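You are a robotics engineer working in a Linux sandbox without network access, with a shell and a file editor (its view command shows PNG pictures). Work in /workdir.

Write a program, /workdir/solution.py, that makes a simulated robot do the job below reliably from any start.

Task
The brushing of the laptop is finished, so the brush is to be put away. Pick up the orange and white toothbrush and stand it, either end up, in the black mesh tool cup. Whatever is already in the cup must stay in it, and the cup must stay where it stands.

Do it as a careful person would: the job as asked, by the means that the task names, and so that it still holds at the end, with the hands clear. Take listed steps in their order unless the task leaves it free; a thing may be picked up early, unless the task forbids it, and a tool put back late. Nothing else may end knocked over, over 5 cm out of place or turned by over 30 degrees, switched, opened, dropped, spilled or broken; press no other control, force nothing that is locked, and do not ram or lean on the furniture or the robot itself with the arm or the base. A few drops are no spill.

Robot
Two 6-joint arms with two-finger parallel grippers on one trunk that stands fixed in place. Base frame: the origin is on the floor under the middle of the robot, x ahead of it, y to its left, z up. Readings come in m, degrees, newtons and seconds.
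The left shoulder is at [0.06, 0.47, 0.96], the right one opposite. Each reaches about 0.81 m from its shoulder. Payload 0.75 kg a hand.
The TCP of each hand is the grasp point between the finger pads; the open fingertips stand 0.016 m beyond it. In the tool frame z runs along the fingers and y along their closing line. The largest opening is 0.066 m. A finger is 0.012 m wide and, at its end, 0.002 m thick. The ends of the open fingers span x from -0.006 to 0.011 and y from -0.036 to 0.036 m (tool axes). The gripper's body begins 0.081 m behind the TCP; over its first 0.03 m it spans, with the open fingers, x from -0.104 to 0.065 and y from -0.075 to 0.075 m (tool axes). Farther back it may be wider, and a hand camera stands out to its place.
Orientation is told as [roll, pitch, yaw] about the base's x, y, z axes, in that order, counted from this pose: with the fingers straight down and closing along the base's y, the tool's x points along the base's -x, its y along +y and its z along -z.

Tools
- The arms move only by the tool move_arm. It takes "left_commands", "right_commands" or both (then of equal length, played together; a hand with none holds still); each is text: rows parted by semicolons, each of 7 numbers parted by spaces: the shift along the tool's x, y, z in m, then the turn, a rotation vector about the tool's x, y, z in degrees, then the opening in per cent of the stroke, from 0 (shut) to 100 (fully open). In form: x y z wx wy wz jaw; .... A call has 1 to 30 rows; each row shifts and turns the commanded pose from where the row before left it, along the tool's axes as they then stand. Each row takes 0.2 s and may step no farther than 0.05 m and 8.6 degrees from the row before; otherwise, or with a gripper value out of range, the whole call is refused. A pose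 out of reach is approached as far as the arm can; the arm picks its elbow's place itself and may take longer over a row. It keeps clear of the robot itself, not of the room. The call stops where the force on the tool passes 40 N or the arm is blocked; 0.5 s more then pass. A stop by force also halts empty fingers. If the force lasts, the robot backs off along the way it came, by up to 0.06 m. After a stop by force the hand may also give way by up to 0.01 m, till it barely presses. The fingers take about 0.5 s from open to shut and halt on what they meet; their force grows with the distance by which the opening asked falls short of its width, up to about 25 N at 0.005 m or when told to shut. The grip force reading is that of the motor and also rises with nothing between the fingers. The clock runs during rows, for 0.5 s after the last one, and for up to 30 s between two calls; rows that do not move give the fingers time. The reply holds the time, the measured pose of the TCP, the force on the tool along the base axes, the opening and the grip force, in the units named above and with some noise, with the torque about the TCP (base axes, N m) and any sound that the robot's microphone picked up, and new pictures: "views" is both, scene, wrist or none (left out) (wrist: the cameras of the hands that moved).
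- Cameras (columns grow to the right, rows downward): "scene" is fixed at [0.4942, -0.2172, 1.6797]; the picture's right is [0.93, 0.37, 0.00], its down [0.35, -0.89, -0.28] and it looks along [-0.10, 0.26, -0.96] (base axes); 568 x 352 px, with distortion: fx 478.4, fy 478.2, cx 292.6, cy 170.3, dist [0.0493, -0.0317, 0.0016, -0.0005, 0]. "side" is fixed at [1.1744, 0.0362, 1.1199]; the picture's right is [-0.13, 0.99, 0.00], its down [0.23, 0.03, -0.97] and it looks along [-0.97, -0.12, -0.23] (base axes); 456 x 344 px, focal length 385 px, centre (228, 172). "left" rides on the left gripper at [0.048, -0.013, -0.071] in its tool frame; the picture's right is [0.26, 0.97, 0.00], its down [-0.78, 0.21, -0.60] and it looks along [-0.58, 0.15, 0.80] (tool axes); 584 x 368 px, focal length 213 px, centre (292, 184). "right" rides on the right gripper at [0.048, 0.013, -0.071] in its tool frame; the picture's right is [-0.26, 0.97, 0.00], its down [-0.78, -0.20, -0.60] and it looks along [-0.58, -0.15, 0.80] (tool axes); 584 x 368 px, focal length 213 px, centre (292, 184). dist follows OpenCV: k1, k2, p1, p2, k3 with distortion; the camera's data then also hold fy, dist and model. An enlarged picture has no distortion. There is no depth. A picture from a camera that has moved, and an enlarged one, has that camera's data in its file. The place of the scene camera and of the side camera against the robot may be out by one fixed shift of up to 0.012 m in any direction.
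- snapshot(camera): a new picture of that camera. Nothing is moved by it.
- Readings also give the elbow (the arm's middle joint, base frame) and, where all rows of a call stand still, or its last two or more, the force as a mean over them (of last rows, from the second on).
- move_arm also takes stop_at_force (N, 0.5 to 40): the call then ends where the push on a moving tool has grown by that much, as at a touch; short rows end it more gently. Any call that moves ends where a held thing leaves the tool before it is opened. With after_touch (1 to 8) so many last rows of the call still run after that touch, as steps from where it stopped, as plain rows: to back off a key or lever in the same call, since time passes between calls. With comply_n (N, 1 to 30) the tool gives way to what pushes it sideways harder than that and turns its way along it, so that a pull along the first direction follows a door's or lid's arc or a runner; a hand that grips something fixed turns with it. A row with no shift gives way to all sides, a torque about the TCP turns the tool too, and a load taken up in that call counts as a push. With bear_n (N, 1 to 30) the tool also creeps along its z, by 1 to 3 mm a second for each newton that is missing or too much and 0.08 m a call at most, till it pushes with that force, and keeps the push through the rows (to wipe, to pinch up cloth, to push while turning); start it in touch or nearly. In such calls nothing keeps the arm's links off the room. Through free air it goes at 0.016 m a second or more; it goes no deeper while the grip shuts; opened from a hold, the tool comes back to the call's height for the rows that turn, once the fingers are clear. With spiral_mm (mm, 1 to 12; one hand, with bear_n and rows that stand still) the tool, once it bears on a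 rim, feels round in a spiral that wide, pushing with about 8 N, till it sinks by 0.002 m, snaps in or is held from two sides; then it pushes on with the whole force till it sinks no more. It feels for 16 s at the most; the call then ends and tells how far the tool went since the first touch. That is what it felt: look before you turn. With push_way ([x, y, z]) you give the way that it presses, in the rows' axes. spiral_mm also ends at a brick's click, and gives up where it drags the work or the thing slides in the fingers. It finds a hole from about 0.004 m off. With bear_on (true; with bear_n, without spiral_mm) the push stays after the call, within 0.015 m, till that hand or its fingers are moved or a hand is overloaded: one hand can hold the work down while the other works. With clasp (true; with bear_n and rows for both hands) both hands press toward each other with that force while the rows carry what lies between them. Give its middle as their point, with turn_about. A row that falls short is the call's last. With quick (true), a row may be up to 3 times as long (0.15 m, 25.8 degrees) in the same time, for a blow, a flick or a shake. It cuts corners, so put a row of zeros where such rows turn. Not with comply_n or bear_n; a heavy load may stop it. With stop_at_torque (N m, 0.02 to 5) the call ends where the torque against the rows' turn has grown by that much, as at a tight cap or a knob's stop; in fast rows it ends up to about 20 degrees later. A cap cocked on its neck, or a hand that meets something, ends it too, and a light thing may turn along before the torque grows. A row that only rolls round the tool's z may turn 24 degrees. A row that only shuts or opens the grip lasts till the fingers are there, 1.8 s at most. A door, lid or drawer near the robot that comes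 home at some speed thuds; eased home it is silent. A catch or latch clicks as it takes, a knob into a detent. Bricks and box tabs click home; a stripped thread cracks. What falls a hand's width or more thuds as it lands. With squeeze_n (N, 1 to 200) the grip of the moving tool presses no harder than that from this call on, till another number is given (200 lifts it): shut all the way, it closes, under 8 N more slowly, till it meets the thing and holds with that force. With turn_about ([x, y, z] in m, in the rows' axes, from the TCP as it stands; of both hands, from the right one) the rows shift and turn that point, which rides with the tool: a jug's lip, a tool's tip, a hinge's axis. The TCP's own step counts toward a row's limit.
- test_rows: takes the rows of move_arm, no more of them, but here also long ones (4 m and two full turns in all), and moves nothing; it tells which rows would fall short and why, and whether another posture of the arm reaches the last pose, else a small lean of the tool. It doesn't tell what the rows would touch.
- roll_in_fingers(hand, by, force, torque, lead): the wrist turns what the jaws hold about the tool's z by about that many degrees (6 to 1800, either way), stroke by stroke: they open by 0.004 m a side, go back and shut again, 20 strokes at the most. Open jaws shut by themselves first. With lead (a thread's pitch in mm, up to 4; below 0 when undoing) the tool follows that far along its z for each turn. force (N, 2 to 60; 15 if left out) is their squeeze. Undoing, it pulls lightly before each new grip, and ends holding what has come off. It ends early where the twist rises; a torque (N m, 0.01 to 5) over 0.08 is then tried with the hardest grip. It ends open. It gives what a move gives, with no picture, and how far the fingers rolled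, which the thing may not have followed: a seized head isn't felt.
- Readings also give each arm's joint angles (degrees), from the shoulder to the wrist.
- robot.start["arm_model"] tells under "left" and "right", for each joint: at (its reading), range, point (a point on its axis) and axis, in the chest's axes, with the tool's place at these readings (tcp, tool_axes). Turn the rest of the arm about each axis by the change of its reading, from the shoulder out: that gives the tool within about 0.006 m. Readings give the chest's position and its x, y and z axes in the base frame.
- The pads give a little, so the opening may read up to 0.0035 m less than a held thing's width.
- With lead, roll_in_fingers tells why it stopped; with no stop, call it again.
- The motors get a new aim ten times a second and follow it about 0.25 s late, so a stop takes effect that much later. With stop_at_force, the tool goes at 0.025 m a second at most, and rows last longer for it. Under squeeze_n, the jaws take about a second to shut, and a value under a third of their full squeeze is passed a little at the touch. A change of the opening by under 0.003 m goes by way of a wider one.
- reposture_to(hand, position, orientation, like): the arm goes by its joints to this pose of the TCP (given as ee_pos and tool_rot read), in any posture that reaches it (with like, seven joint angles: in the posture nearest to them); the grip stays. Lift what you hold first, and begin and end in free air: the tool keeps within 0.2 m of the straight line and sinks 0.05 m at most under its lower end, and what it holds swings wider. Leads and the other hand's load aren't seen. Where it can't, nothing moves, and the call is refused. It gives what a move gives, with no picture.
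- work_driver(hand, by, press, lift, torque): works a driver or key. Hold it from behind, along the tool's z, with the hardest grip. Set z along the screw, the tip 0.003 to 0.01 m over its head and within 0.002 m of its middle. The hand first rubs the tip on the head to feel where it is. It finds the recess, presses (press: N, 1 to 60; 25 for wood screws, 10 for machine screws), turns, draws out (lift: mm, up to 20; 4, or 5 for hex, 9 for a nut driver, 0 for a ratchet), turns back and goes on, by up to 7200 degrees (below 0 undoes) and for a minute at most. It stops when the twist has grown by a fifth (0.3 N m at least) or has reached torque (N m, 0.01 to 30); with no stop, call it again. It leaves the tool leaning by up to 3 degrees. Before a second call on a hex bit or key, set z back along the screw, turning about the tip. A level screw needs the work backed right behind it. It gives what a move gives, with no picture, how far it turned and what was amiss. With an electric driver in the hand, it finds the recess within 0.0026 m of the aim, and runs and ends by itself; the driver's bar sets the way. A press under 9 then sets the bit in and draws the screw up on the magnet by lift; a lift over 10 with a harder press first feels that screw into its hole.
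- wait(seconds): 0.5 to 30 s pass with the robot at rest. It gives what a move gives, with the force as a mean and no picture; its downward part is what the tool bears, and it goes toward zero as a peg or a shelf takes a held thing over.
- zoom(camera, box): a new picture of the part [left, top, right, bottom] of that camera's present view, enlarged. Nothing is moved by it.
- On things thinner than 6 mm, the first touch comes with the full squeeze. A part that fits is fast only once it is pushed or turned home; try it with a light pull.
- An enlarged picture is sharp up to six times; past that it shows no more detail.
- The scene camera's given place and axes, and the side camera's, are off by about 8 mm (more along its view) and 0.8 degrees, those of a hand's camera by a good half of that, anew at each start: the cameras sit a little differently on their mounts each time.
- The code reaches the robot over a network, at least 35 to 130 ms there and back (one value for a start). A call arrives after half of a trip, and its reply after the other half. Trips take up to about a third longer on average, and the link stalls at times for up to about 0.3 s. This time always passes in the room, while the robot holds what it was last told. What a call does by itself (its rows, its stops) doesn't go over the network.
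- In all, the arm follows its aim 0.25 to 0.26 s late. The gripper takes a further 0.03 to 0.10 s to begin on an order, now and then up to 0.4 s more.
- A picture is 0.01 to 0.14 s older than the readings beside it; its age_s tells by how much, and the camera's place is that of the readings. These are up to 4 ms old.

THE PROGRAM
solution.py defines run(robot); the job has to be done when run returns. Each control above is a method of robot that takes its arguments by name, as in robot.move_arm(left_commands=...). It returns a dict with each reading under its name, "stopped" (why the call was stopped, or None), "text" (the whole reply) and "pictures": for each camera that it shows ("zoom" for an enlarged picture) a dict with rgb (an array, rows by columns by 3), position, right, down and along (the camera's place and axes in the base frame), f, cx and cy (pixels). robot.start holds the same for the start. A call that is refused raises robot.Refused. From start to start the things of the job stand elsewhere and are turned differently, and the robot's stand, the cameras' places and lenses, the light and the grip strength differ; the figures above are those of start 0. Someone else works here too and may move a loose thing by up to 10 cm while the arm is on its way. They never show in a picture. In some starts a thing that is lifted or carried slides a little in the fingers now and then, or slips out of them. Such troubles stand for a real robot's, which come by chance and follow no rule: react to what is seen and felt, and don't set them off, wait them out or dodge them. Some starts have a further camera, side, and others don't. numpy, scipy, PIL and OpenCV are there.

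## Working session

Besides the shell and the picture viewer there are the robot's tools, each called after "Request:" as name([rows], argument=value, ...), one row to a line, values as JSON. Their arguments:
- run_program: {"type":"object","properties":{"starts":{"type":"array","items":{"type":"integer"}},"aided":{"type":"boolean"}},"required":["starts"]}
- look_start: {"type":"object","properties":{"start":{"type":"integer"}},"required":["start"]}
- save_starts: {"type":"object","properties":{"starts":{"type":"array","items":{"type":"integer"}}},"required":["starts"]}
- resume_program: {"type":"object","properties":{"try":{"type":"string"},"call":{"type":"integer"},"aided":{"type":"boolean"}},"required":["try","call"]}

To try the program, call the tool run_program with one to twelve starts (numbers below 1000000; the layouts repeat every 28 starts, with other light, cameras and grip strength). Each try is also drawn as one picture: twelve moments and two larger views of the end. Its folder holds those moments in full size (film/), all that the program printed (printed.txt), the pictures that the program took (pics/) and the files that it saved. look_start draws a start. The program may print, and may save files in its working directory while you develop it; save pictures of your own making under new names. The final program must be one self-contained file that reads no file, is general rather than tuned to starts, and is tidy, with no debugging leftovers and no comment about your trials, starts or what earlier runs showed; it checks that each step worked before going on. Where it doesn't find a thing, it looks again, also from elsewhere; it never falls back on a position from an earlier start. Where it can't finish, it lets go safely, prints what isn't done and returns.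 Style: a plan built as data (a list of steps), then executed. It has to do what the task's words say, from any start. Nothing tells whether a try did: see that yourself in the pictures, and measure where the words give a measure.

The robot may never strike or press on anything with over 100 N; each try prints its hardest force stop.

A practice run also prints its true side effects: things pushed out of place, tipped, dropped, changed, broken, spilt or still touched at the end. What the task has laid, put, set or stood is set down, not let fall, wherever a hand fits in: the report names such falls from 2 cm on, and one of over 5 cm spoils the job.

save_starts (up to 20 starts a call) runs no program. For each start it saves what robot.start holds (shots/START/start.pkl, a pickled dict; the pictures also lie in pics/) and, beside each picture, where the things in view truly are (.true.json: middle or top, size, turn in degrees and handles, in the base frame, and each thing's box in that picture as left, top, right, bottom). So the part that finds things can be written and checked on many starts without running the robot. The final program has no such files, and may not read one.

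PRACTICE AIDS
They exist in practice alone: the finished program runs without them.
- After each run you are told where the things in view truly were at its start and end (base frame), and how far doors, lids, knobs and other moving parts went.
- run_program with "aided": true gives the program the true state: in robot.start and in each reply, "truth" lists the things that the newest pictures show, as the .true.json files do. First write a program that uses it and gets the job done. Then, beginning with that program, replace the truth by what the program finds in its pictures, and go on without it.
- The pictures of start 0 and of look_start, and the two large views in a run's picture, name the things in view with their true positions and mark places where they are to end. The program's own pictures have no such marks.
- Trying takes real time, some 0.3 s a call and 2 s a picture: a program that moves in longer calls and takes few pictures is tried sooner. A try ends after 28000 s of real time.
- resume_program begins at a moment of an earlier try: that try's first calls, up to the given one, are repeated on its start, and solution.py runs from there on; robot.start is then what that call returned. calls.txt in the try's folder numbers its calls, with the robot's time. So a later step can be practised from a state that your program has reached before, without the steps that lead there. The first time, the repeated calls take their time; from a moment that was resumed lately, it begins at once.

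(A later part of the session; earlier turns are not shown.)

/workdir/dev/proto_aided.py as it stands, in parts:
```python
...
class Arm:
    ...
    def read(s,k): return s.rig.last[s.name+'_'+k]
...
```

```bash
cd /workdir; sed -n 560,1080p dev/main.py; cat dev/hook.py
```

```text
        for before, after in zip(joints, joints[1:]):
            lag = np.clip(self.lag + 5 * (after - before), -FRICTION_LAG, FRICTION_LAG)
            if abs(lag - self.lag).max() > 0.5:
                commands.append(before + lag)
            commands.append(after + lag)
            self.lag = lag
        return self.forward(np.array(commands))

    def follow(self, path, jaws=None):
        """Command a path, by its steps from row to row; return the last reply."""
        p, R = path
        shifts = (np.diff(p, axis=0)[:, None] @ R[:-1])[:, 0]
        turns = Rotation.from_matrix(np.swapaxes(R[:-1], 1, 2) @ R[1:]).as_rotvec(degrees=True)
        table = np.c_[shifts, turns, np.full(len(shifts), self.jaw) if jaws is None else jaws]
        rows = [' '.join(f'{value:.5f}' for value in row) for row in table]
        held = self.pinching()
        for first in range(0, len(rows), 30):
            reply = self.job.call('move_arm', **{f'{self.name}_commands': '; '.join(rows[first:first + 30])})
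            if held and not self.pinching():
                raise Setback('the brush has left the fingers')
            if reply['stopped'] and jaws is None:
                raise Setback(reply['stopped'])
        return reply

    def line(self, goal, step=0.015):
        p, R = self.pose()
        change = Rotation.from_matrix(R.T @ goal.R).as_rotvec(degrees=True)
        t = np.linspace(0, 1, int(max(norm(goal.p - p) / step, norm(change) / 5)) + 2)
        self.follow(self.lead(Pose(p + t[:, None] * (goal.p - p), R @ turn(change, t))))

    def shift(self, by, step=0.015):
        p, R = self.pose()
        self.line(Pose(p + by, R), step)

    def ease_off(self, by):
        """Take back a push: the command moves, and friction holds the tool where it is."""
        p, R = self.pose()
        self.follow(Pose(np.array([p, p + by]), np.array([R, R])))

    def settle(self, point, goal, tolerance):
        """Bring a point of the tool over its goal, against the joints' friction."""
        for _ in range(3):
            miss = level(goal - placed(self.pose(), point[None])[0])
            if norm(miss) < tolerance:
                break
            self.shift(miss)

    def set_jaw(self, jaw):
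        """Open or shut the fingers gently, with the tool at rest."""
        jaws = np.r_[np.linspace(self.jaw, jaw, 4)[1:], jaw]
        self.jaw = jaw
        for _ in range(3):
            p, R = self.pose()
            if not self.follow(Pose(np.array([p] * 5), np.array([R] * 5)), jaws)['stopped']:
                return
            jaws[:] = jaw
        raise Setback('the fingers were stopped')

    def creep(self, point, goal, beyond):
        """Lower a point of the tool till it rests on something; return its height over the goal there."""
        stalls, here = 0, placed(self.pose(), point[None])[0]
        while stalls < 8:
            if here[2] < goal[2] - beyond:
                raise Setback('nothing was touched on the way down')
            self.shift(0.4 * level(goal - here) * (stalls == 0) - CREEP_STEP * UP)
            before, here = here, placed(self.pose(), point[None])[0]
            push = self.reading('ft_force')[2]
            stalls = stalls + 1 if before[2] - here[2] < 0.4 * CREEP_STEP else 0
            if stalls == 0 and push > 1.5:
                self.drag += 0.4 * (push - self.drag)
            elif stalls >= 2 and push > self.drag + TOUCH_FORCE:
                break
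        self.ease_off(stalls * CREEP_STEP * UP)
        return here[2] - goal[2]

    def calibrate(self, picture):
        error, match = find_mount_error(View(picture, WORK_AREA), self.pose(), self.reading('grip_width'))
        if match > self.mount_match:
            self.mount_error, self.mount_match = error, match

    def look(self, spot):
        """A new picture of the hand's camera, read as well exposed and as overexposed."""
        picture = self.job.call('snapshot', camera=self.name)['pictures'][self.name]
        if self.mount_match < 0.55:
            self.calibrate(picture)
        return [View(picture, spot, self.pose().R @ self.mount_error, overexposed) for overexposed in (False, True)]


# ---------------------------------------------------------------- the job

class Job:
    """What is known so far, and the actions of the plan's steps."""

    def __init__(self, robot):
        self.robot, self.readings = robot, robot.start
        self.scene = View(robot.start['pictures']['scene'], WORK_AREA)
        self.arms = [Arm(self, name) for name in ('left', 'right')]
        for arm in self.arms:
            arm.calibrate(robot.start['pictures'][arm.name])
        self.room = Room()
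        self.brush = self.brush_in_scene = None     # as the arm reads it, and as the scene camera does
        self.grip = self.picked_at = None
        self.tip = self.posture = self.way = None   # the held brush's tip (tool frame), its turn and lean
        self.stirred = self.done = False            # stirred: the cup's contents may have shifted

    def call(self, tool, **arguments):
        reply = getattr(self.robot, tool)(**arguments)
        if 'left_ee_pos' in reply:
            self.readings = reply
        return reply

    def holding(self):
        return self.grip is not None and self.grip.arm.pinching()

    # Looking.

    def overview(self):
        return View(self.call('snapshot', camera='scene')['pictures']['scene'], WORK_AREA)

    def close_up(self, spot, radius):
        size = np.array(self.scene.picture['rgb'].shape[1::-1])
        half = np.minimum(radius * self.scene.scale(spot), size / 2 - 1)
        middle = np.clip(self.scene.pixels(spot), half, size - half)
        box = [int(edge) for edge in (*(middle - half), *(middle + half))]
        return View(self.call('zoom', camera='scene', box=box)['pictures']['zoom'], spot)

    def other_views(self):
        """Enlarged parts of the scene, views from each hand in turn, then the whole scene again."""
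        for spot in WORK_AREA + grid([-0.05, 0.15], [0, -0.2, 0.2], [0]):
            yield self.close_up(spot, 0.17)
        for arm in self.arms:
            outward = heading(30 * arm.side)
            R = turn(np.cross(outward, UP), 25) @ turn(UP, 30 * arm.side) @ FINGERS_DOWN
            self.travel(arm, Pose(np.array([0.43, -0.14 * arm.side, 1.02]), R))
            views = arm.look(WORK_AREA)
            self.park(arm, 0.42)
            yield from views
        yield self.overview()

    def spot_cup(self, view):
        cup, match = find_cup(view, WORK_AREA, WORK_RADIUS)
        if match > 0.3:
            view = self.close_up(cup + 0.07 * UP, 0.11)
            cup, match = find_cup(view, cup, 0.045)
        if match > 0.5:
            self.room.cup, self.room.sticks, self.stirred = cup, find_contents(view, cup), False
        return match > 0.5

    def spot_brush(self, view):
        brush, match = find_lying_brush(view, WORK_AREA, WORK_RADIUS)
        if match < 0.1:
            return False
        middle = level(brush) + TABLE * UP
        seen, seen_match = find_lying_brush(self.close_up(middle, 0.15), middle, 0.15)
        self.brush_in_scene = seen if seen_match > 0.35 else None
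        self.brush = brush if self.brush_in_scene is None else seen - np.r_[self.room.shift, 0]
        return max(match, seen_match) > 0.35

    def brush_stands(self):
        spot = self.room.cup + 0.07 * UP
        view = self.close_up(spot, 0.16).ignore(self.room.sticks)
        standing = match_standing_brush(view, self.room.cup)
        return standing > 0.3 and find_lying_brush(view, spot, 0.2)[1] < max(standing, 0.6)

    def brush_in_place(self):
        """Whether the brush's last place in the scene still fits about as well as any other."""
        if self.brush_in_scene is None:
            return True
        middle = level(self.brush_in_scene) + TABLE * UP
        view = self.close_up(middle, 0.15)
        here, _ = brush_match(view, lying(self.brush_in_scene)[None])
        return here[0] > find_lying_brush(view, middle, 0.15)[1] - 0.25

    def cup_in_place(self, view=None):
        view = view or self.close_up(self.room.cup + 0.05 * UP, 0.13)
        cup, match = find_cup(view, self.room.cup, 0.05)
        return match > 0.4 and norm(cup - self.room.cup) < 0.008

    # Going from place to place.

    def travel(self, arm, goal):
        """Swing to a pose, rising at the start and the end as far as keeps the hand and brush clear."""
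        body = hand_points(arm.jaw, arm.side)
        if arm.pinching():
            body = np.r_[body, np.linspace(PINCH - 0.05 * unit(self.tip - PINCH), self.tip, 12)]
        start, routes = arm.pose(), []
        for early, late in grid([0, 0.05, 0.1, 0.15, 0.2, 0.25], [0, 0.05, 0.1]):
            stops = [start] + [Pose(p + rise * UP, R) for (p, R), rise in ((start, early), (goal, late)) if rise]
            arcs = [arm.arc(a, b) for a, b in zip(stops, stops[1:] + [goal])]
            path = Pose(*[np.concatenate([arcs[0][k][:1]] + [arc[k][1:] for arc in arcs]) for k in (0, 1)])
            points = placed(path, body)
            gaps = np.minimum(self.room.gap(points), points[..., 2] - TABLE).min(-1)
            routes.append(((np.maximum(0.04 - gaps, 0) ** 2).sum() + 0.002 * (early + late), path))
        arm.follow(arm.lead(min(routes, key=lambda route: route[0])[1]))

    def park(self, arm, out=0.33):
        goal = Pose(np.array([0.28, -out * arm.side, 1.08]), FINGERS_DOWN)
        p, R = arm.pose()
        if p[2] < TABLE + 0.2:
            arm.shift(-0.09 * R[:, 2] + 0.025 * UP, 0.01)
        if norm(p - goal.p) > 0.04:
            self.travel(arm, goal)

    def close_fingers(self):
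        arm, (p, R) = self.grip.arm, self.grip_poses(*self.grip[1:])
        arm.line(Pose(p + 0.022 * UP, R), 0.008)
        arm.settle(PINCH, p + R @ PINCH, 0.003)
        if arm.creep(PINCH, p + R @ PINCH, 0.025) > 0.015:
            raise Setback('the fingers met something above the table')
        if abs(self.grip.roll) > 5:
            arm.set_jaw(28)
            arm.creep(PINCH, p + R @ PINCH, 0.03)
        arm.ease_off(-0.003 * R[:, 2])
        arm.set_jaw(0)
        if not arm.pinching():
            raise Setback('the fingers have shut on nothing')

    def lay_back(self):
        arm, (p, R) = self.grip.arm, self.picked_at
        self.lift()
        self.travel(arm, Pose(p + 0.07 * UP, R))
        arm.line(Pose(p + 0.02 * UP, R), 0.008)
        arm.creep(np.zeros(3), p, 0.02)
        arm.set_jaw(self.grip.jaw)

    # Choosing poses.

    def grip_poses(self, station, head_down, slant, roll, jaw):
        """Poses that pinch the lying brush at a station, with the lower fingertip on the table."""
        line = lying(self.brush)
        along = unit(level(line[station + 2] - line[station - 2]) + level(line[-1] - line[0]) * 0.1)
        along = along if head_down else -along
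        down = turn(along, roll) @ -UP
        slant = np.radians(slant)[..., None]
        R = frame(along * np.sin(slant) + down * np.cos(slant), down)
        p = line[station] - R @ PINCH
        lowest = placed(Pose(p, R), hand_points(jaw, 1)[:4])[..., 2].min(-1)
        return Pose(p + (TABLE - lowest)[..., None] * UP, R)

    def choose_grip(self):
        slant, roll = grid(np.arange(30, 56, 5), span(40, 5)).T
        options = []
        for arm in self.arms:
            for head_down, places in ((True, HANDLE_GRIPS), (False, NECK_GRIPS)):
                for rank, from_end in enumerate(places):
                    at = from_end if head_down else BRUSH_LENGTH - from_end
                    station = int(np.abs(STATIONS - at).argmin())
                    for jaw in (55, 40):
                        poses = self.grip_poses(station, head_down, slant, roll, jaw)
                        stages = [stand_off(poses, back) for back in (0, 0.02) + LOOKS_AT_BRUSH]
                        points = [placed(stage, hand_points(jaw, arm.side)) for stage in stages]
                        margin = np.min([arm.ease(stage) for stage in stages]
                                        + [self.room.gap(part).min(-1) for part in points]
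                                        + [points[0][:, 16:, 2].min(-1) - TABLE], axis=0)
                        merit = (np.minimum(margin, 0.015) + 0.1 * np.minimum(margin, 0.03) + 0.0003 * jaw
                                 - 0.000016 * roll ** 2 - 0.0001 * abs(slant - 45) - 0.0015 * rank)
                        best = np.argmax(merit - (margin < 0))
                        options.append((margin[best] > -0.002, merit[best],
                                        Grip(arm, station, head_down, slant[best], roll[best], jaw)))
        possible, _, self.grip = max(options, key=lambda option: option[:2])
        if not possible:
            raise Setback('no hand can get at the brush')

    def hanging(self, axes, spins):
        """Turns of the tool that hang the brush along these upward axes, spun about them."""
        in_tool = frame(unit(PINCH - self.tip), np.array([0.0, 0.0, 1.0]))
        return frame(axes, heading(spins)) @ in_tool.T

    def mouth(self, height):
        """The place for the brush's tip on its way into the cup."""
        return self.room.in_cup(ENTRY_OFFSET * self.way, height)

    def tip_place(self):
        return placed(self.grip.arm.pose(), self.tip[None])[0]

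    def tip_miss(self):
        return level(self.mouth(0) - self.tip_place())

    def tip_at(self, place, R):
        return Pose(place - R @ self.tip, R)

    def margin(self, pose):
        """The least of the room that the hand, the hanging brush and the joints have at a pose."""
        arm = self.grip.arm
        shaft = placed(pose, np.linspace(self.tip, PINCH, 15))
        return np.minimum.reduce([arm.ease(pose), self.room.gap(placed(pose, hand_points(15, arm.side))).min(-1),
                                  self.room.gap_to_wall(shaft).min(-1), self.room.gap_to_contents(shaft).min(-1)])

    def sight(self, pose):
        """How clear of the hand and arm the scene camera's view of the brush's lower half is."""
        arm, eye = self.grip.arm, self.scene.eye - self.room.shift
        hand, links = placed(pose, hand_points(15, arm.side)), arm.links(pose)
        gaps = []
        for part in (self.tip, 0.7 * self.tip + 0.3 * PINCH):
            spot = placed(pose, part[None])
            gaps += [segment_distance(hand, spot, eye).min(-1) - 0.014,
                     segment_distance(links, spot, eye).min(-1) - 0.05]
        return np.min(gaps, axis=0)

    def choose_posture(self):
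        """Choose the tool's turn for entering the cup; return a place from which the tip can be seen."""
        self.way = self.room.free_way()
        final = unit(UP + np.tan(np.radians(LEAN)) * self.way)
        x, y, spins = grid(span(0.36, 0.12), span(0.36, 0.12), np.arange(0, 360, 10)).T
        axes = unit(final + np.c_[x, y, 0 * x])
        R = self.hanging(axes, spins)
        entry = [self.tip_at(self.mouth(h), R) for h in (HOVER, OVER_RIM, UNDER_RIM)]
        margin = np.min([self.margin(pose) for pose in entry], axis=0)
        merit = np.minimum(margin, 0.012) * 3 + 0.1 * margin - 0.04 * norm(axes - final) - (margin < 0.002)
        near = np.argsort(-merit)[:200]
        R, merit, options = R[near], merit[near], []
        for aside in grid(span(0.12, 0.06), span(0.12, 0.06), [0]):
            place = self.mouth(HOVER) + aside
            pose = self.tip_at(place, R)
            total = (merit + np.minimum(self.sight(pose), 0.021) - 0.015 * aside.any() - 0.03 * norm(aside)
                     - (self.margin(pose) < 0.002))
            options.append((total.max(), R[total.argmax()], place))
        total, self.posture, place = max(options, key=lambda option: option[0])
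        if total < -0.5:
            raise Setback('the brush cannot be turned upright in this grip')
        return place

    def resting_posture(self):
        """The turn of the tool, near its present one, in which the brush leans toward the free side."""
        lean, spins = grid([LEAN - 6, LEAN, LEAN + 4], np.arange(0, 360, 5)).T
        R = self.hanging(unit(UP + np.tan(np.radians(lean))[:, None] * self.way), spins)
        places = self.mouth(OVER_RIM), self.mouth(UNDER_RIM), self.room.in_cup(0, 0.01)
        margin = np.min([self.margin(self.tip_at(place, R)) for place in places], axis=0)
        merit = np.minimum(margin, 0.015) - 0.0002 * angle_between(R, self.posture) - 0.0008 * abs(lean - LEAN)
        return R[merit.argmax()]

    def sight_tip(self):
        """Correct the tip's place in the hand from the scene camera; tell whether it was seen."""
        pose = self.grip.arm.pose()
        pinch, tip = placed(pose, np.array([PINCH, self.tip])) + self.room.shift
        view = self.close_up((tip + pinch + self.room.cup + CUP_HEIGHT * UP) / 3, 0.14).ignore(self.room.sticks)
        if not self.cup_in_place(view):
            raise Setback('the cup is no longer where it was')
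        if self.sight(pose) < -0.005:
            return False
        seen_pinch, seen_tip, match = find_held_brush(view, pinch, tip, self.grip.head_down)
        if match < 0.35:
            return False
        self.room.shift = self.room.shift + seen_pinch - pinch
        self.tip = PINCH + pose.R.T @ (seen_tip - seen_pinch)
        return True

    def bring_tip(self, place):
        self.grip.arm.line(self.tip_at(place, self.posture), 0.008)
        self.grip.arm.settle(self.tip, place, 0.004)

    def home_in(self):
        for _ in range(3):
            self.bring_tip(self.mouth(OVER_RIM))
            if not self.sight_tip() or norm(self.tip_miss()) < 0.007:
                break
        if norm(self.tip_miss()) > 0.015:
            raise Setback('the tip is not over the free part of the cup')

    # The steps.

    def clear_view(self):
        if self.holding():
            self.lay_back()
        for arm in self.arms:
            self.park(arm)

    def survey(self):
        view = self.overview()
        if not (self.spot_cup(view) or any(map(self.spot_cup, self.other_views()))):
            raise Setback('the cup is not to be seen')
        if self.picked_at is not None and self.brush_stands():
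            self.done = True
            return
        if not (self.spot_brush(view) or any(map(self.spot_brush, self.other_views()))):
            raise Setback('the brush is not to be seen')
        self.room.map_clutter(view, self.brush + np.r_[self.room.shift, 0])

    def approach(self):
        self.choose_grip()
        self.grip.arm.jaw = self.grip.jaw
        self.travel(self.grip.arm, stand_off(self.grip_poses(*self.grip[1:]), LOOKS_AT_BRUSH[0]))
        if not self.brush_in_place():
            raise Setback('the brush has been moved')
        if not self.cup_in_place():
            raise Setback('the cup is no longer where it was')

    def centre(self):
        arm = self.grip.arm
        for number, back in enumerate(LOOKS_AT_BRUSH):
            goal = self.grip_poses(*self.grip[1:])
            if number:
                arm.line(stand_off(goal, back), 0.01)
            self.brush, match = max((track_lying_brush(view, self.brush, arm.pose().p, 0.02 if number else 0.04)
                                     for view in arm.look(goal.p)), key=lambda fit: fit[1])
            if match < 0.35:
                raise Setback('the hand camera does not show the brush where it was')
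            if self.brush_in_scene is not None:
                self.room.shift = (lying(self.brush_in_scene) - lying(self.brush))[self.grip.station]
            if norm(self.room.shift) > 0.045:
                self.room.shift = np.zeros(3)
                raise Setback('the hand camera and the scene camera disagree')

    def pinch(self):
        """Bristles give no firm hold, so a pinch on the head is taken again farther down the neck."""
        arm = self.grip.arm
        self.close_fingers()
        for _ in range(2):
            if self.grip.head_down or arm.reading('grip_width') < NECK_WIDTH:
                break
            arm.set_jaw(self.grip.jaw)
            arm.shift(0.015 * UP, 0.008)
            self.brush = self.brush - np.r_[0.01 * heading(self.brush[2]), 0]
            self.close_fingers()
        self.picked_at, line = arm.pose(), lying(self.brush)
        held = line[norm(level(line - placed(self.picked_at, PINCH[None]))).argmin()]
        rest = line[-1 if self.grip.head_down else 0] - held
        self.tip = PINCH + self.picked_at.R.T @ (rest + 0.005 * unit(rest))

    def lift(self):
        """Raise the brush straight up, till it is well over the cup and its contents."""
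        for _ in range(4):
            missing = TABLE + CLEAR - self.tip_place()[2]
            if missing < 0.01:
                return
            self.grip.arm.shift(missing * UP, 0.012)
        raise Setback('the hand does not rise far enough')

    def watch_cup(self):
        """See that the cup is as it was; else draw the hand aside and find it anew."""
        if not self.stirred and self.cup_in_place():
            return
        arm, (p, R) = self.grip.arm, self.grip.arm.pose()
        for aside in (0.16, 0.26):
            self.travel(arm, Pose(np.array([p[0], self.room.cup[1] - aside * arm.side, p[2]]), R))
            if self.spot_cup(self.overview()):
                return
        raise Setback('the cup is not to be seen')

    def carry(self):
        for _ in range(4):
            place, expected = self.choose_posture(), self.tip
            self.travel(self.grip.arm, self.tip_at(place, self.posture))
            if (self.sight_tip() and self.sight(self.grip.arm.pose()) > 0 and norm(self.tip - expected) < 0.025
                    and self.margin(self.tip_at(self.mouth(OVER_RIM), self.posture)) > 0.004):
                return
        raise Setback('the tip of the brush is not to be seen')

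    def aim(self):
        self.grip.arm.shift(self.tip_miss())
        self.home_in()

    def lean(self):
        self.posture = self.resting_posture()
        self.home_in()

    def enter(self):
        self.stirred = True
        self.bring_tip(self.mouth(UNDER_RIM))
        self.sight_tip()
        if norm(level(self.tip_place() - self.room.in_cup(0, 0))) > CUP_RADIUS - 0.008:
            raise Setback('the tip has not gone into the cup')

    def set_down(self):
        foot = self.room.in_cup(0, 0.003)
        self.bring_tip(foot + 0.03 * UP)
        if self.grip.arm.creep(self.tip, foot, 0.035) > 0.045:
            raise Setback('the brush has caught on something above the floor of the cup')

    def release(self):
        self.grip.arm.set_jaw(50)
        self.grip.arm.shift(0.01 * UP, 0.005)
        self.park(self.grip.arm)

    def confirm(self):
        self.done = self.brush_stands()
        if not self.done:
            raise Setback('the brush is not seen to stand in the cup')


# Each step checks its own outcome. If that fails with the brush still in hand, the plan goes on
# from the step named last; otherwise it begins anew.
PLAN = [
    Step('clear the view', Job.clear_view, 'clear the view'),
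    Step('find the cup and the brush', Job.survey, 'clear the view'),
    Step('reach for the brush', Job.approach, 'clear the view'),
    Step('centre the fingers on it', Job.centre, 'clear the view'),
    Step('pinch it', Job.pinch, 'clear the view'),
    Step('lift it', Job.lift, 'clear the view'),
    Step('see where the cup is', Job.watch_cup, 'lift it'),
    Step('turn the brush upright', Job.carry, 'lift it'),
    Step('aim its tip', Job.aim, 'lift it'),
    Step('lean it toward the free side', Job.lean, 'lift it'),
    Step('guide the tip into the cup', Job.enter, 'lift it'),
    Step('set it on the floor of the cup', Job.set_down, 'lift it'),
    Step('let go and draw back', Job.release, 'clear the view'),
    Step('see that it stands', Job.confirm, 'clear the view'),
]


def run(robot):
    job, names = Job(robot), [step.name for step in PLAN]
    index, setbacks = 0, []
    while not job.done and len(setbacks) < MOST_SETBACKS:
        step = PLAN[index]
        try:
            step.action(job)
            index += 1
        except (Setback, robot.Refused) as trouble:
            print(f'Could not {step.name}: {trouble}.')
            setbacks.append(step.name)
            regrip = not job.holding() or setbacks.count(step.name) % 3 == 0
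            index = 0 if regrip else names.index(step.retry)
    if job.done:
        print('The toothbrush stands in the cup.')
        return
    try:
        job.clear_view()
    except (Setback, robot.Refused) as trouble:
        print(f'Could not put the brush down and draw back: {trouble}.')
    print('Not done: the toothbrush was not seen to stand in the cup.')


_run = run
def run(robot):
    import pickle
    log = []
    class Spy:
        start = robot.start
        Refused = robot.Refused
        def __getattr__(self, name):
            def f(**kw):
                try: r = getattr(robot, name)(**kw)
                except robot.Refused as e:
                    log.append((name, kw, str(e))); raise
                log.append((name, kw, r)); return r
            return f
    try: _run(Spy())
    finally: pickle.dump((robot.start, log), open('log.pkl', 'wb'))
```

```bash
cd /workdir; cat dev/main.py dev/hook.py > solution.py; python -c "import ast;ast.parse(open('solution.py').read())"; cat dev/pinches.py; ls; ls runs 2>/dev/null | tail -5
```

```text
"""every pinch in the aided logs: planned station, width at the pinch and at the end of the hold"""
import sys,io,contextlib,pickle,glob,re,numpy as np
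sys.path.insert(0,'/workdir/dev')
from scipy.spatial.transform import Rotation
rows=[]
for f in sorted(glob.glob('/workdir/runs/*/log.pkl')):
    run=f.split('/')[-2]
    if run<'010' or run[:3] in('016','015'): continue
    s,L=pickle.load(open(f,'rb')); cur=None
    for i,(n,k,r) in enumerate(L,1):
        if n!='move_arm' or not isinstance(r,dict): continue
        a='left' if 'left_commands' in k else 'right'; w=r[a+'_grip_width']; jaw=float(k[a+'_commands'].split()[-1])
        b=next((t for t in r.get('truth',[]) if t['name']=='orange toothbrush'),None)
        held=jaw==0 and 0.0012<w<0.022
        if held and cur is None and b:
            R=Rotation.from_euler('xyz',r[a+'_tool_rot'],degrees=True).as_matrix()@np.diag([-1.,1,-1]); p=np.array(r[a+'_ee_pos'])+R@[0.004,0,0.009]
            ax=np.array([np.cos(np.radians(b['yaw'])),np.sin(np.radians(b['yaw'])),0]); st=(p-b['centre'])@ax+0.095
            cur=[run,st,b['tilt'],w,w]; rows.append(cur)
        elif held and cur: cur[4]=w
        elif not held: cur=None
for end in (0,1):
    print('head end' if end else 'handle end')
    print('; '.join('%s s%.0f t%d w%.1f>%.1f'%(r[0][1:].replace('_start','/'),(190-1000*r[1]) if end else 1000*r[1],r[2],1000*r[3],1000*r[4]) for r in sorted(rows,key=lambda r:-r[1] if end else r[1]) if (r[1]>0.095)==end))
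dev
pics
runs
shots
solution.py
start0
017_start6
018_start13
018_start22
018_start27
018_start5
```

Request:
run_program(starts=[27,22,24,18,12,3], aided=true)

```text
start 27: the program ran to its end; ended at 281 s after 205 calls; force stops 2, the hardest at 40 N; side effects: none; picture: runs/019_start27/film.png
truly, at the start (base frame, m): orange toothbrush middle [0.589, 0.04, 0.779], turned 177.0 degrees; mesh tool cup middle [0.58, -0.13, 0.82], turned -90.0 degrees; teal precision screwdriver middle [0.574, -0.146, 0.84], turned -98.0 degrees; grey precision screwdriver middle [0.59, -0.123, 0.83], turned -143.0 degrees; right click key middle [0.54, 0.227, 0.787], slid to -0.0 (shut 0.0, open 0.001); touchpad middle [0.568, 0.246, 0.787], slid to -0.0 (shut 0.0, open 0.001); wad of old tape middle [0.569, -0.211, 0.775]; down arrow key middle [0.598, 0.126, 0.787], slid to -0.0 (shut 0.0, open 0.001); left arrow key middle [0.598, 0.146, 0.787], slid to -0.0 (shut 0.0, open 0.001); right arrow key middle [0.597, 0.106, 0.787], slid to -0.0 (shut 0.0, open 0.001); right ctrl key middle [0.608, 0.165, 0.787], slid to -0.0 (shut 0.0, open 0.001); up arrow key middle [0.61, 0.125, 0.787], slid to -0.0 (shut 0.0, open 0.001); page up key middle [0.61, 0.146, 0.787], slid to -0.0 (shut 0.0, open 0.001); page down key middle [0.609, 0.105, 0.787], slid to -0.0 (shut 0.0, open 0.001); menu key middle [0.609, 0.183, 0.787], slid to -0.0 (shut 0.0, open 0.001); right alt key middle [0.609, 0.199, 0.787], slid to -0.0 (shut 0.0, open 0.001)
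truly, at the end (base frame, m): orange toothbrush middle [0.564, -0.123, 0.852], turned -174.0 degrees; mesh tool cup middle [0.583, -0.132, 0.82], turned -90.0 degrees; row of bristles middle [0.515, -0.127, 0.929], turned to 0.0 degrees (shut -55.0, open 55.0); row of bristles middle [0.516, -0.127, 0.927], turned to 0.0 degrees (shut -55.0, open 55.0); row of bristles middle [0.518, -0.126, 0.924], turned to 0.0 degrees (shut -55.0, open 55.0); row of bristles middle [0.52, -0.126, 0.922], turned to 0.0 degrees (shut -55.0, open 55.0); row of bristles middle [0.521, -0.126, 0.919], turned to 0.0 degrees (shut -55.0, open 55.0); row of bristles middle [0.523, -0.126, 0.917], turned to 0.0 degrees (shut -55.0, open 55.0); row of bristles middle [0.525, -0.126, 0.914], turned to 0.0 degrees (shut -55.0, open 55.0); row of bristles middle [0.526, -0.126, 0.912], turned to 0.0 degrees (shut -55.0, open 55.0); row of bristles middle [0.528, -0.125, 0.909], turned to 0.0 degrees (shut -55.0, open 55.0); teal precision screwdriver middle [0.578, -0.148, 0.839], turned -100.0 degrees; right click key middle [0.54, 0.227, 0.787], slid to -0.0 (shut 0.0, open 0.001); touchpad middle [0.568, 0.246, 0.787], slid to -0.0 (shut 0.0, open 0.001); wad of old tape middle [0.55, -0.48, 0.775]; wad of old tape middle [0.569, -0.211, 0.775]
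truly, parts that move: right click key slides from 0 (shut) to 1 (open) mm: -0 at the start, -0 to -0 on the way, -0 at the end; touchpad slides from 0 (shut) to 1 (open) mm: -0 at the start, -0 to -0 on the way, -0 at the end; down arrow key slides from 0 (shut) to 1 (open) mm: -0 at the start, -0 to -0 on the way, -0 at the end; left arrow key slides from 0 (shut) to 1 (open) mm: -0 at the start, -0 to -0 on the way, -0 at the end; right arrow key slides from 0 (shut) to 1 (open) mm: -0 at the start, -0 to -0 on the way, -0 at the end; right ctrl key slides from 0 (shut) to 1 (open) mm: -0 at the start, -0 to -0 on the way, -0 at the end; up arrow key slides from 0 (shut) to 1 (open) mm: -0 at the start, -0 to -0 on the way, -0 at the end; page up key slides from 0 (shut) to 1 (open) mm: -0 at the start, -0 to -0 on the way, -0 at the end
Could not set it on the floor of the cup: the brush has caught on something above the floor of the cup.
Could not lean it toward the free side: stopped in row 5 (left hand): the force on the tool passed its limit at 40 N (the readings are from after the stop); the commanded pose is now the measured one.
Could not lean it toward the free side: the tip is not over the free part of the cup.
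Could not lean it toward the free side: the tip is not over the free part of the cup.
The toothbrush stands in the cup.

start 22: the program ran to its end; ended at 109 s after 90 calls; force stops 0; side effects: none; picture: runs/019_start22/film.png
truly, at the start (base frame, m): orange toothbrush middle [0.598, -0.023, 0.777], turned 172.0 degrees; mesh tool cup middle [0.58, -0.13, 0.82], turned -90.0 degrees; teal precision screwdriver middle [0.574, -0.146, 0.84], turned -98.0 degrees; grey precision screwdriver middle [0.59, -0.123, 0.83], turned -143.0 degrees; wad of old tape middle [0.569, -0.211, 0.775]; right click key middle [0.541, 0.227, 0.787], slid to -0.0 (shut 0.0, open 0.001); wad of old tape middle [0.55, -0.48, 0.775]
truly, at the end (base frame, m): orange toothbrush middle [0.559, -0.121, 0.855], turned 147.0 degrees; mesh tool cup middle [0.581, -0.131, 0.82], turned -90.0 degrees; row of bristles middle [0.522, -0.094, 0.934], turned to 0.0 degrees (shut -55.0, open 55.0); row of bristles middle [0.523, -0.095, 0.931], turned to 0.0 degrees (shut -55.0, open 55.0); row of bristles middle [0.524, -0.096, 0.929], turned to 0.0 degrees (shut -55.0, open 55.0); row of bristles middle [0.526, -0.097, 0.926], turned to 0.0 degrees (shut -55.0, open 55.0); row of bristles middle [0.527, -0.098, 0.924], turned to 0.0 degrees (shut -55.0, open 55.0); row of bristles middle [0.528, -0.099, 0.921], turned to 0.0 degrees (shut -55.0, open 55.0); row of bristles middle [0.53, -0.099, 0.919], turned to 0.0 degrees (shut -55.0, open 55.0); row of bristles middle [0.531, -0.1, 0.916], turned to 0.0 degrees (shut -55.0, open 55.0); teal precision screwdriver middle [0.575, -0.146, 0.839], turned -98.0 degrees; right click key middle [0.541, 0.227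, 0.787], slid to -0.0 (shut 0.0, open 0.001); touchpad middle [0.568, 0.246, 0.787], slid to -0.0 (shut 0.0, open 0.001); wad of old tape middle [0.55, -0.48, 0.775]; wad of old tape middle [0.569, -0.211, 0.775]; grey precision screwdriver middle [0.592, -0.123, 0.83], turned -142.0 degrees
truly, parts that move: right click key slides from 0 (shut) to 1 (open) mm: -0 at the start, -0 to -0 on the way, -0 at the end; touchpad slides from 0 (shut) to 1 (open) mm: -0 at the start, -0 to -0 on the way, -0 at the end; home key slides from 0 (shut) to 1 (open) mm: -0 at the start, -0 to -0 on the way, -0 at the end; fn key slides from 0 (shut) to 1 (open) mm: -0 at the start, -0 to -0 on the way, -0 at the end; left alt key slides from 0 (shut) to 1 (open) mm: -0 at the start, -0 to -0 on the way, -0 at the end; left ctrl key slides from 0 (shut) to 1 (open) mm: -0 at the start, -0 to -0 on the way, -0 at the end; row of bristles turns from -55 (shut) to 55 (open) degrees: -0 at the start, -0 to -0 on the way, -0 at the end; row of bristles turns from -55 (shut) to 55 (open) degrees: -0 at the start, -0 to -0 on the way, -0 at the end
The toothbrush stands in the cup.

start 24: the program ran to its end; ended at 79 s after 59 calls; force stops 0; side effects: none; picture: runs/019_start24/film.png
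truly, at the start (base frame, m): orange toothbrush middle [0.589, -0.006, 0.777], turned 166.0 degrees; mesh tool cup middle [0.53, -0.13, 0.82], turned -90.0 degrees; teal precision screwdriver middle [0.524, -0.146, 0.84], turned -98.0 degrees; grey precision screwdriver middle [0.54, -0.123, 0.83], turned -143.0 degrees; right click key middle [0.491, 0.227, 0.787], slid to -0.0 (shut 0.0, open 0.001); right arrow key middle [0.547, 0.105, 0.787], slid to -0.0 (shut 0.0, open 0.001); down arrow key middle [0.548, 0.126, 0.787], slid to -0.0 (shut 0.0, open 0.001); left arrow key middle [0.548, 0.146, 0.787], slid to -0.0 (shut 0.0, open 0.001); page down key middle [0.559, 0.105, 0.787], slid to -0.0 (shut 0.0, open 0.001); up arrow key middle [0.56, 0.125, 0.787], slid to -0.0 (shut 0.0, open 0.001); touchpad middle [0.518, 0.246, 0.787], slid to -0.0 (shut 0.0, open 0.001); page up key middle [0.56, 0.146, 0.787], slid to -0.0 (shut 0.0, open 0.001); wad of old tape middle [0.519, -0.211, 0.775]; right ctrl key middle [0.558, 0.165, 0.787], slid to -0.0 (shut 0.0, open 0.001); menu key middle [0.559, 0.183, 0.787], slid to -0.0 (shut 0.0, open 0.001); right shift key middle [0.575, 0.119, 0.787], slid to -0.0 (shut 0.0, open 0.001)
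truly, at the end (base frame, m): orange toothbrush middle [0.515, -0.11, 0.854], turned 168.0 degrees; mesh tool cup middle [0.53, -0.13, 0.82], turned -90.0 degrees; row of bristles middle [0.469, -0.098, 0.932], turned to 0.0 degrees (shut -55.0, open 55.0); row of bristles middle [0.47, -0.098, 0.929], turned to 0.0 degrees (shut -55.0, open 55.0); row of bristles middle [0.472, -0.099, 0.927], turned to 0.0 degrees (shut -55.0, open 55.0); row of bristles middle [0.474, -0.099, 0.924], turned to 0.0 degrees (shut -55.0, open 55.0); row of bristles middle [0.475, -0.099, 0.922], turned to 0.0 degrees (shut -55.0, open 55.0); row of bristles middle [0.477, -0.1, 0.919], turned to 0.0 degrees (shut -55.0, open 55.0); row of bristles middle [0.478, -0.1, 0.917], turned to 0.0 degrees (shut -55.0, open 55.0); row of bristles middle [0.48, -0.1, 0.914], turned to 0.0 degrees (shut -55.0, open 55.0); row of bristles middle [0.482, -0.101, 0.911], turned to 0.0 degrees (shut -55.0, open 55.0); teal precision screwdriver middle [0.524, -0.146, 0.84], turned -98.0 degrees; right click key middle [0.491, 0.227, 0.787], slid to -0.0 (shut 0.0, open 0.001); touchpad middle [0.518, 0.246, 0.787], slid to -0.0 (shut 0.0, open 0.001); wad of old tape middle [0.519, -0.211, 0.775]; wad of old tape middle [0.5, -0.48, 0.775]
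truly, parts that move: right click key slides from 0 (shut) to 1 (open) mm: -0 at the start, -0 to -0 on the way, -0 at the end; right arrow key slides from 0 (shut) to 1 (open) mm: -0 at the start, -0 to -0 on the way, -0 at the end; down arrow key slides from 0 (shut) to 1 (open) mm: -0 at the start, -0 to -0 on the way, -0 at the end; left arrow key slides from 0 (shut) to 1 (open) mm: -0 at the start, -0 to -0 on the way, -0 at the end; page down key slides from 0 (shut) to 1 (open) mm: -0 at the start, -0 to -0 on the way, -0 at the end; up arrow key slides from 0 (shut) to 1 (open) mm: -0 at the start, -0 to -0 on the way, -0 at the end; touchpad slides from 0 (shut) to 1 (open) mm: -0 at the start, -0 to -0 on the way, -0 at the end; page up key slides from 0 (shut) to 1 (open) mm: -0 at the start, -0 to -0 on the way, -0 at the end
The toothbrush stands in the cup.

start 18: the program ran to its end; ended at 72 s after 55 calls; force stops 0; side effects: none; picture: runs/019_start18/film.png
truly, at the start (base frame, m): orange toothbrush middle [0.566, 0.022, 0.777], turned -165.0 degrees; mesh tool cup middle [0.53, -0.13, 0.82], turned -90.0 degrees; teal precision screwdriver middle [0.524, -0.146, 0.84], turned -98.0 degrees; grey precision screwdriver middle [0.54, -0.123, 0.83], turned -143.0 degrees; wad of old tape middle [0.519, -0.211, 0.775]; right click key middle [0.491, 0.227, 0.787], slid to -0.0 (shut 0.0, open 0.001); right arrow key middle [0.547, 0.105, 0.787], slid to -0.0 (shut 0.0, open 0.001); down arrow key middle [0.548, 0.126, 0.787], slid to -0.0 (shut 0.0, open 0.001); wad of old tape middle [0.5, -0.48, 0.775]; left arrow key middle [0.548, 0.146, 0.787], slid to -0.0 (shut 0.0, open 0.001); loose letter t keycap middle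 [0.665, -0.185, 0.771], turned -78.0 degrees; page down key middle [0.559, 0.105, 0.787], slid to -0.0 (shut 0.0, open 0.001); up arrow key middle [0.56, 0.125, 0.787], slid to -0.0 (shut 0.0, open 0.001); touchpad middle [0.518, 0.246, 0.787], slid to -0.0 (shut 0.0, open 0.001); page up key middle [0.56, 0.146, 0.787], slid to -0.0 (shut 0.0, open 0.001); right ctrl key middle [0.558, 0.165, 0.787], slid to -0.0 (shut 0.0, open 0.001)
truly, at the end (base frame, m): orange toothbrush middle [0.512, -0.118, 0.853], turned 132.0 degrees; mesh tool cup middle [0.53, -0.13, 0.82], turned -90.0 degrees; row of bristles middle [0.481, -0.083, 0.931], turned to 0.0 degrees (shut -55.0, open 55.0); row of bristles middle [0.482, -0.084, 0.929], turned to 0.0 degrees (shut -55.0, open 55.0); row of bristles middle [0.483, -0.085, 0.926], turned to 0.0 degrees (shut -55.0, open 55.0); row of bristles middle [0.484, -0.087, 0.924], turned to 0.0 degrees (shut -55.0, open 55.0); row of bristles middle [0.485, -0.088, 0.921], turned to 0.0 degrees (shut -55.0, open 55.0); row of bristles middle [0.486, -0.089, 0.919], turned to 0.0 degrees (shut -55.0, open 55.0); row of bristles middle [0.487, -0.09, 0.916], turned to 0.0 degrees (shut -55.0, open 55.0); row of bristles middle [0.489, -0.093, 0.911], turned to 0.0 degrees (shut -55.0, open 55.0); teal precision screwdriver middle [0.524, -0.146, 0.839], turned -98.0 degrees; right click key middle [0.491, 0.227, 0.787], slid to -0.0 (shut 0.0, open 0.001); touchpad middle [0.518, 0.246, 0.787], slid to -0.0 (shut 0.0, open 0.001); wad of old tape middle [0.5, -0.48, 0.775]; wad of old tape middle [0.519, -0.211, 0.775]; grey precision screwdriver middle [0.541, -0.123, 0.831], turned -142.0 degrees
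truly, parts that move: right click key slides from 0 (shut) to 1 (open) mm: -0 at the start, -0 to -0 on the way, -0 at the end; right arrow key slides from 0 (shut) to 1 (open) mm: -0 at the start, -0 to -0 on the way, -0 at the end; down arrow key slides from 0 (shut) to 1 (open) mm: -0 at the start, -0 to -0 on the way, -0 at the end; left arrow key slides from 0 (shut) to 1 (open) mm: -0 at the start, -0 to -0 on the way, -0 at the end; page down key slides from 0 (shut) to 1 (open) mm: -0 at the start, -0 to -0 on the way, -0 at the end; up arrow key slides from 0 (shut) to 1 (open) mm: -0 at the start, -0 to -0 on the way, -0 at the end; touchpad slides from 0 (shut) to 1 (open) mm: -0 at the start, -0 to -0 on the way, -0 at the end; page up key slides from 0 (shut) to 1 (open) mm: -0 at the start, -0 to -0 on the way, -0 at the end
The toothbrush stands in the cup.

start 12: the program ran to its end; ended at 72 s after 53 calls; force stops 0; side effects: none; picture: runs/019_start12/film.png
truly, at the start (base frame, m): orange toothbrush middle [0.541, -0.005, 0.777], turned -160.0 degrees; mesh tool cup middle [0.53, -0.13, 0.82], turned -90.0 degrees; teal precision screwdriver middle [0.524, -0.146, 0.84], turned -98.0 degrees; grey precision screwdriver middle [0.54, -0.123, 0.83], turned -143.0 degrees; right arrow key middle [0.547, 0.106, 0.787], slid to -0.0 (shut 0.0, open 0.001); right click key middle [0.49, 0.227, 0.787], slid to -0.0 (shut 0.0, open 0.001); down arrow key middle [0.548, 0.126, 0.787], slid to -0.0 (shut 0.0, open 0.001); page down key middle [0.559, 0.105, 0.787], slid to -0.0 (shut 0.0, open 0.001); left arrow key middle [0.548, 0.146, 0.787], slid to -0.0 (shut 0.0, open 0.001); up arrow key middle [0.56, 0.125,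 0.787], slid to -0.0 (shut 0.0, open 0.001); page up key middle [0.56, 0.146, 0.787], slid to -0.0 (shut 0.0, open 0.001); right ctrl key middle [0.558, 0.165, 0.787], slid to -0.0 (shut 0.0, open 0.001); right shift key middle [0.575, 0.119, 0.787], slid to -0.0 (shut 0.0, open 0.001); menu key middle [0.559, 0.183, 0.787], slid to -0.0 (shut 0.0, open 0.001); touchpad middle [0.518, 0.246, 0.787], slid to -0.0 (shut 0.0, open 0.001); slash key middle [0.576, 0.153, 0.787], slid to -0.0 (shut 0.0, open 0.001)
truly, at the end (base frame, m): orange toothbrush middle [0.507, -0.125, 0.852], turned 162.0 degrees; mesh tool cup middle [0.53, -0.13, 0.82], turned -90.0 degrees; row of bristles middle [0.452, -0.107, 0.922], turned to 0.0 degrees (shut -55.0, open 55.0); row of bristles middle [0.454, -0.108, 0.92], turned to 0.0 degrees (shut -55.0, open 55.0); teal precision screwdriver middle [0.525, -0.145, 0.839], turned -97.0 degrees; right click key middle [0.49, 0.227, 0.787], slid to -0.0 (shut 0.0, open 0.001); touchpad middle [0.518, 0.246, 0.787], slid to -0.0 (shut 0.0, open 0.001); fn key middle [0.562, 0.329, 0.787], slid to -0.0 (shut 0.0, open 0.001); home key middle [0.562, 0.314, 0.787], slid to -0.0 (shut 0.0, open 0.001); left ctrl key middle [0.562, 0.348, 0.787], slid to -0.0 (shut 0.0, open 0.001); left alt key middle [0.561, 0.297, 0.787], slid to -0.0 (shut 0.0, open 0.001); wad of old tape middle [0.5, -0.48, 0.775]; wad of old tape middle [0.519, -0.211, 0.775]; grey precision screwdriver middle [0.542, -0.122, 0.831], turned -142.0 degrees; space key middle [0.56, 0.248, 0.787], slid to -0.0 (shut 0.0, open 0.001); letter z key middle [0.579, 0.319, 0.787], slid to -0.0 (shut 0.0, open 0.001)
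truly, parts that move: right arrow key slides from 0 (shut) to 1 (open) mm: -0 at the start, -0 to -0 on the way, -0 at the end; right click key slides from 0 (shut) to 1 (open) mm: -0 at the start, -0 to -0 on the way, -0 at the end; down arrow key slides from 0 (shut) to 1 (open) mm: -0 at the start, -0 to -0 on the way, -0 at the end; page down key slides from 0 (shut) to 1 (open) mm: -0 at the start, -0 to -0 on the way, -0 at the end; left arrow key slides from 0 (shut) to 1 (open) mm: -0 at the start, -0 to -0 on the way, -0 at the end; up arrow key slides from 0 (shut) to 1 (open) mm: -0 at the start, -0 to -0 on the way, -0 at the end; page up key slides from 0 (shut) to 1 (open) mm: -0 at the start, -0 to -0 on the way, -0 at the end; right ctrl key slides from 0 (shut) to 1 (open) mm: -0 at the start, -0 to -0 on the way, -0 at the end
The toothbrush stands in the cup.

start 3: the program ran to its end; ended at 79 s after 58 calls; force stops 0; side effects: none; picture: runs/019_start3/film.png
truly, at the start (base frame, m): orange toothbrush middle [0.551, 0.029, 0.777], turned -163.0 degrees; mesh tool cup middle [0.53, -0.13, 0.82], turned -90.0 degrees; teal precision screwdriver middle [0.524, -0.146, 0.84], turned -98.0 degrees; grey precision screwdriver middle [0.54, -0.123, 0.83], turned -143.0 degrees; wad of old tape middle [0.519, -0.211, 0.775]; right click key middle [0.491, 0.227, 0.787], slid to -0.0 (shut 0.0, open 0.001); right arrow key middle [0.547, 0.105, 0.787], slid to -0.0 (shut 0.0, open 0.001); down arrow key middle [0.548, 0.126, 0.787], slid to -0.0 (shut 0.0, open 0.001); left arrow key middle [0.548, 0.146, 0.787], slid to -0.0 (shut 0.0, open 0.001); page down key middle [0.559, 0.105, 0.787], slid to -0.0 (shut 0.0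, open 0.001); up arrow key middle [0.56, 0.125, 0.787], slid to -0.0 (shut 0.0, open 0.001); touchpad middle [0.518, 0.246, 0.787], slid to -0.0 (shut 0.0, open 0.001); page up key middle [0.56, 0.146, 0.787], slid to -0.0 (shut 0.0, open 0.001); right ctrl key middle [0.558, 0.165, 0.787], slid to -0.0 (shut 0.0, open 0.001); menu key middle [0.559, 0.183, 0.787], slid to -0.0 (shut 0.0, open 0.001); right shift key middle [0.575, 0.119, 0.787], slid to -0.0 (shut 0.0, open 0.001)
truly, at the end (base frame, m): orange toothbrush middle [0.503, -0.112, 0.868], turned 135.0 degrees; mesh tool cup middle [0.53, -0.13, 0.82], turned -90.0 degrees; row of bristles middle [0.492, -0.098, 0.957], turned to 0.0 degrees (shut -55.0, open 55.0); row of bristles middle [0.492, -0.098, 0.954], turned to 0.0 degrees (shut -55.0, open 55.0); row of bristles middle [0.492, -0.099, 0.951], turned to 0.0 degrees (shut -55.0, open 55.0); row of bristles middle [0.493, -0.099, 0.948], turned to 0.0 degrees (shut -55.0, open 55.0); row of bristles middle [0.493, -0.1, 0.942], turned to 0.0 degrees (shut -55.0, open 55.0); row of bristles middle [0.494, -0.1, 0.939], turned to 0.0 degrees (shut -55.0, open 55.0); teal precision screwdriver middle [0.524, -0.146, 0.84], turned -98.0 degrees; right click key middle [0.491, 0.227, 0.787], slid to -0.0 (shut 0.0, open 0.001); touchpad middle [0.518, 0.246, 0.787], slid to -0.0 (shut 0.0, open 0.001); wad of old tape middle [0.5, -0.48, 0.775]; wad of old tape middle [0.519, -0.211, 0.775]; grey precision screwdriver middle [0.541, -0.123, 0.83], turned -142.0 degrees; left ctrl key middle [0.562, 0.348, 0.787], slid to -0.0 (shut 0.0, open 0.001); left alt key middle [0.561, 0.297, 0.787], slid to -0.0 (shut 0.0, open 0.001)
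truly, parts that move: right click key slides from 0 (shut) to 1 (open) mm: -0 at the start, -0 to -0 on the way, -0 at the end; right arrow key slides from 0 (shut) to 1 (open) mm: -0 at the start, -0 to -0 on the way, -0 at the end; down arrow key slides from 0 (shut) to 1 (open) mm: -0 at the start, -0 to -0 on the way, -0 at the end; left arrow key slides from 0 (shut) to 1 (open) mm: -0 at the start, -0 to -0 on the way, -0 at the end; page down key slides from 0 (shut) to 1 (open) mm: -0 at the start, -0 to -0 on the way, -0 at the end; up arrow key slides from 0 (shut) to 1 (open) mm: -0 at the start, -0 to -0 on the way, -0 at the end; touchpad slides from 0 (shut) to 1 (open) mm: -0 at the start, -0 to -0 on the way, -0 at the end; page up key slides from 0 (shut) to 1 (open) mm: -0 at the start, -0 to -0 on the way, -0 at the end
The toothbrush stands in the cup.
```

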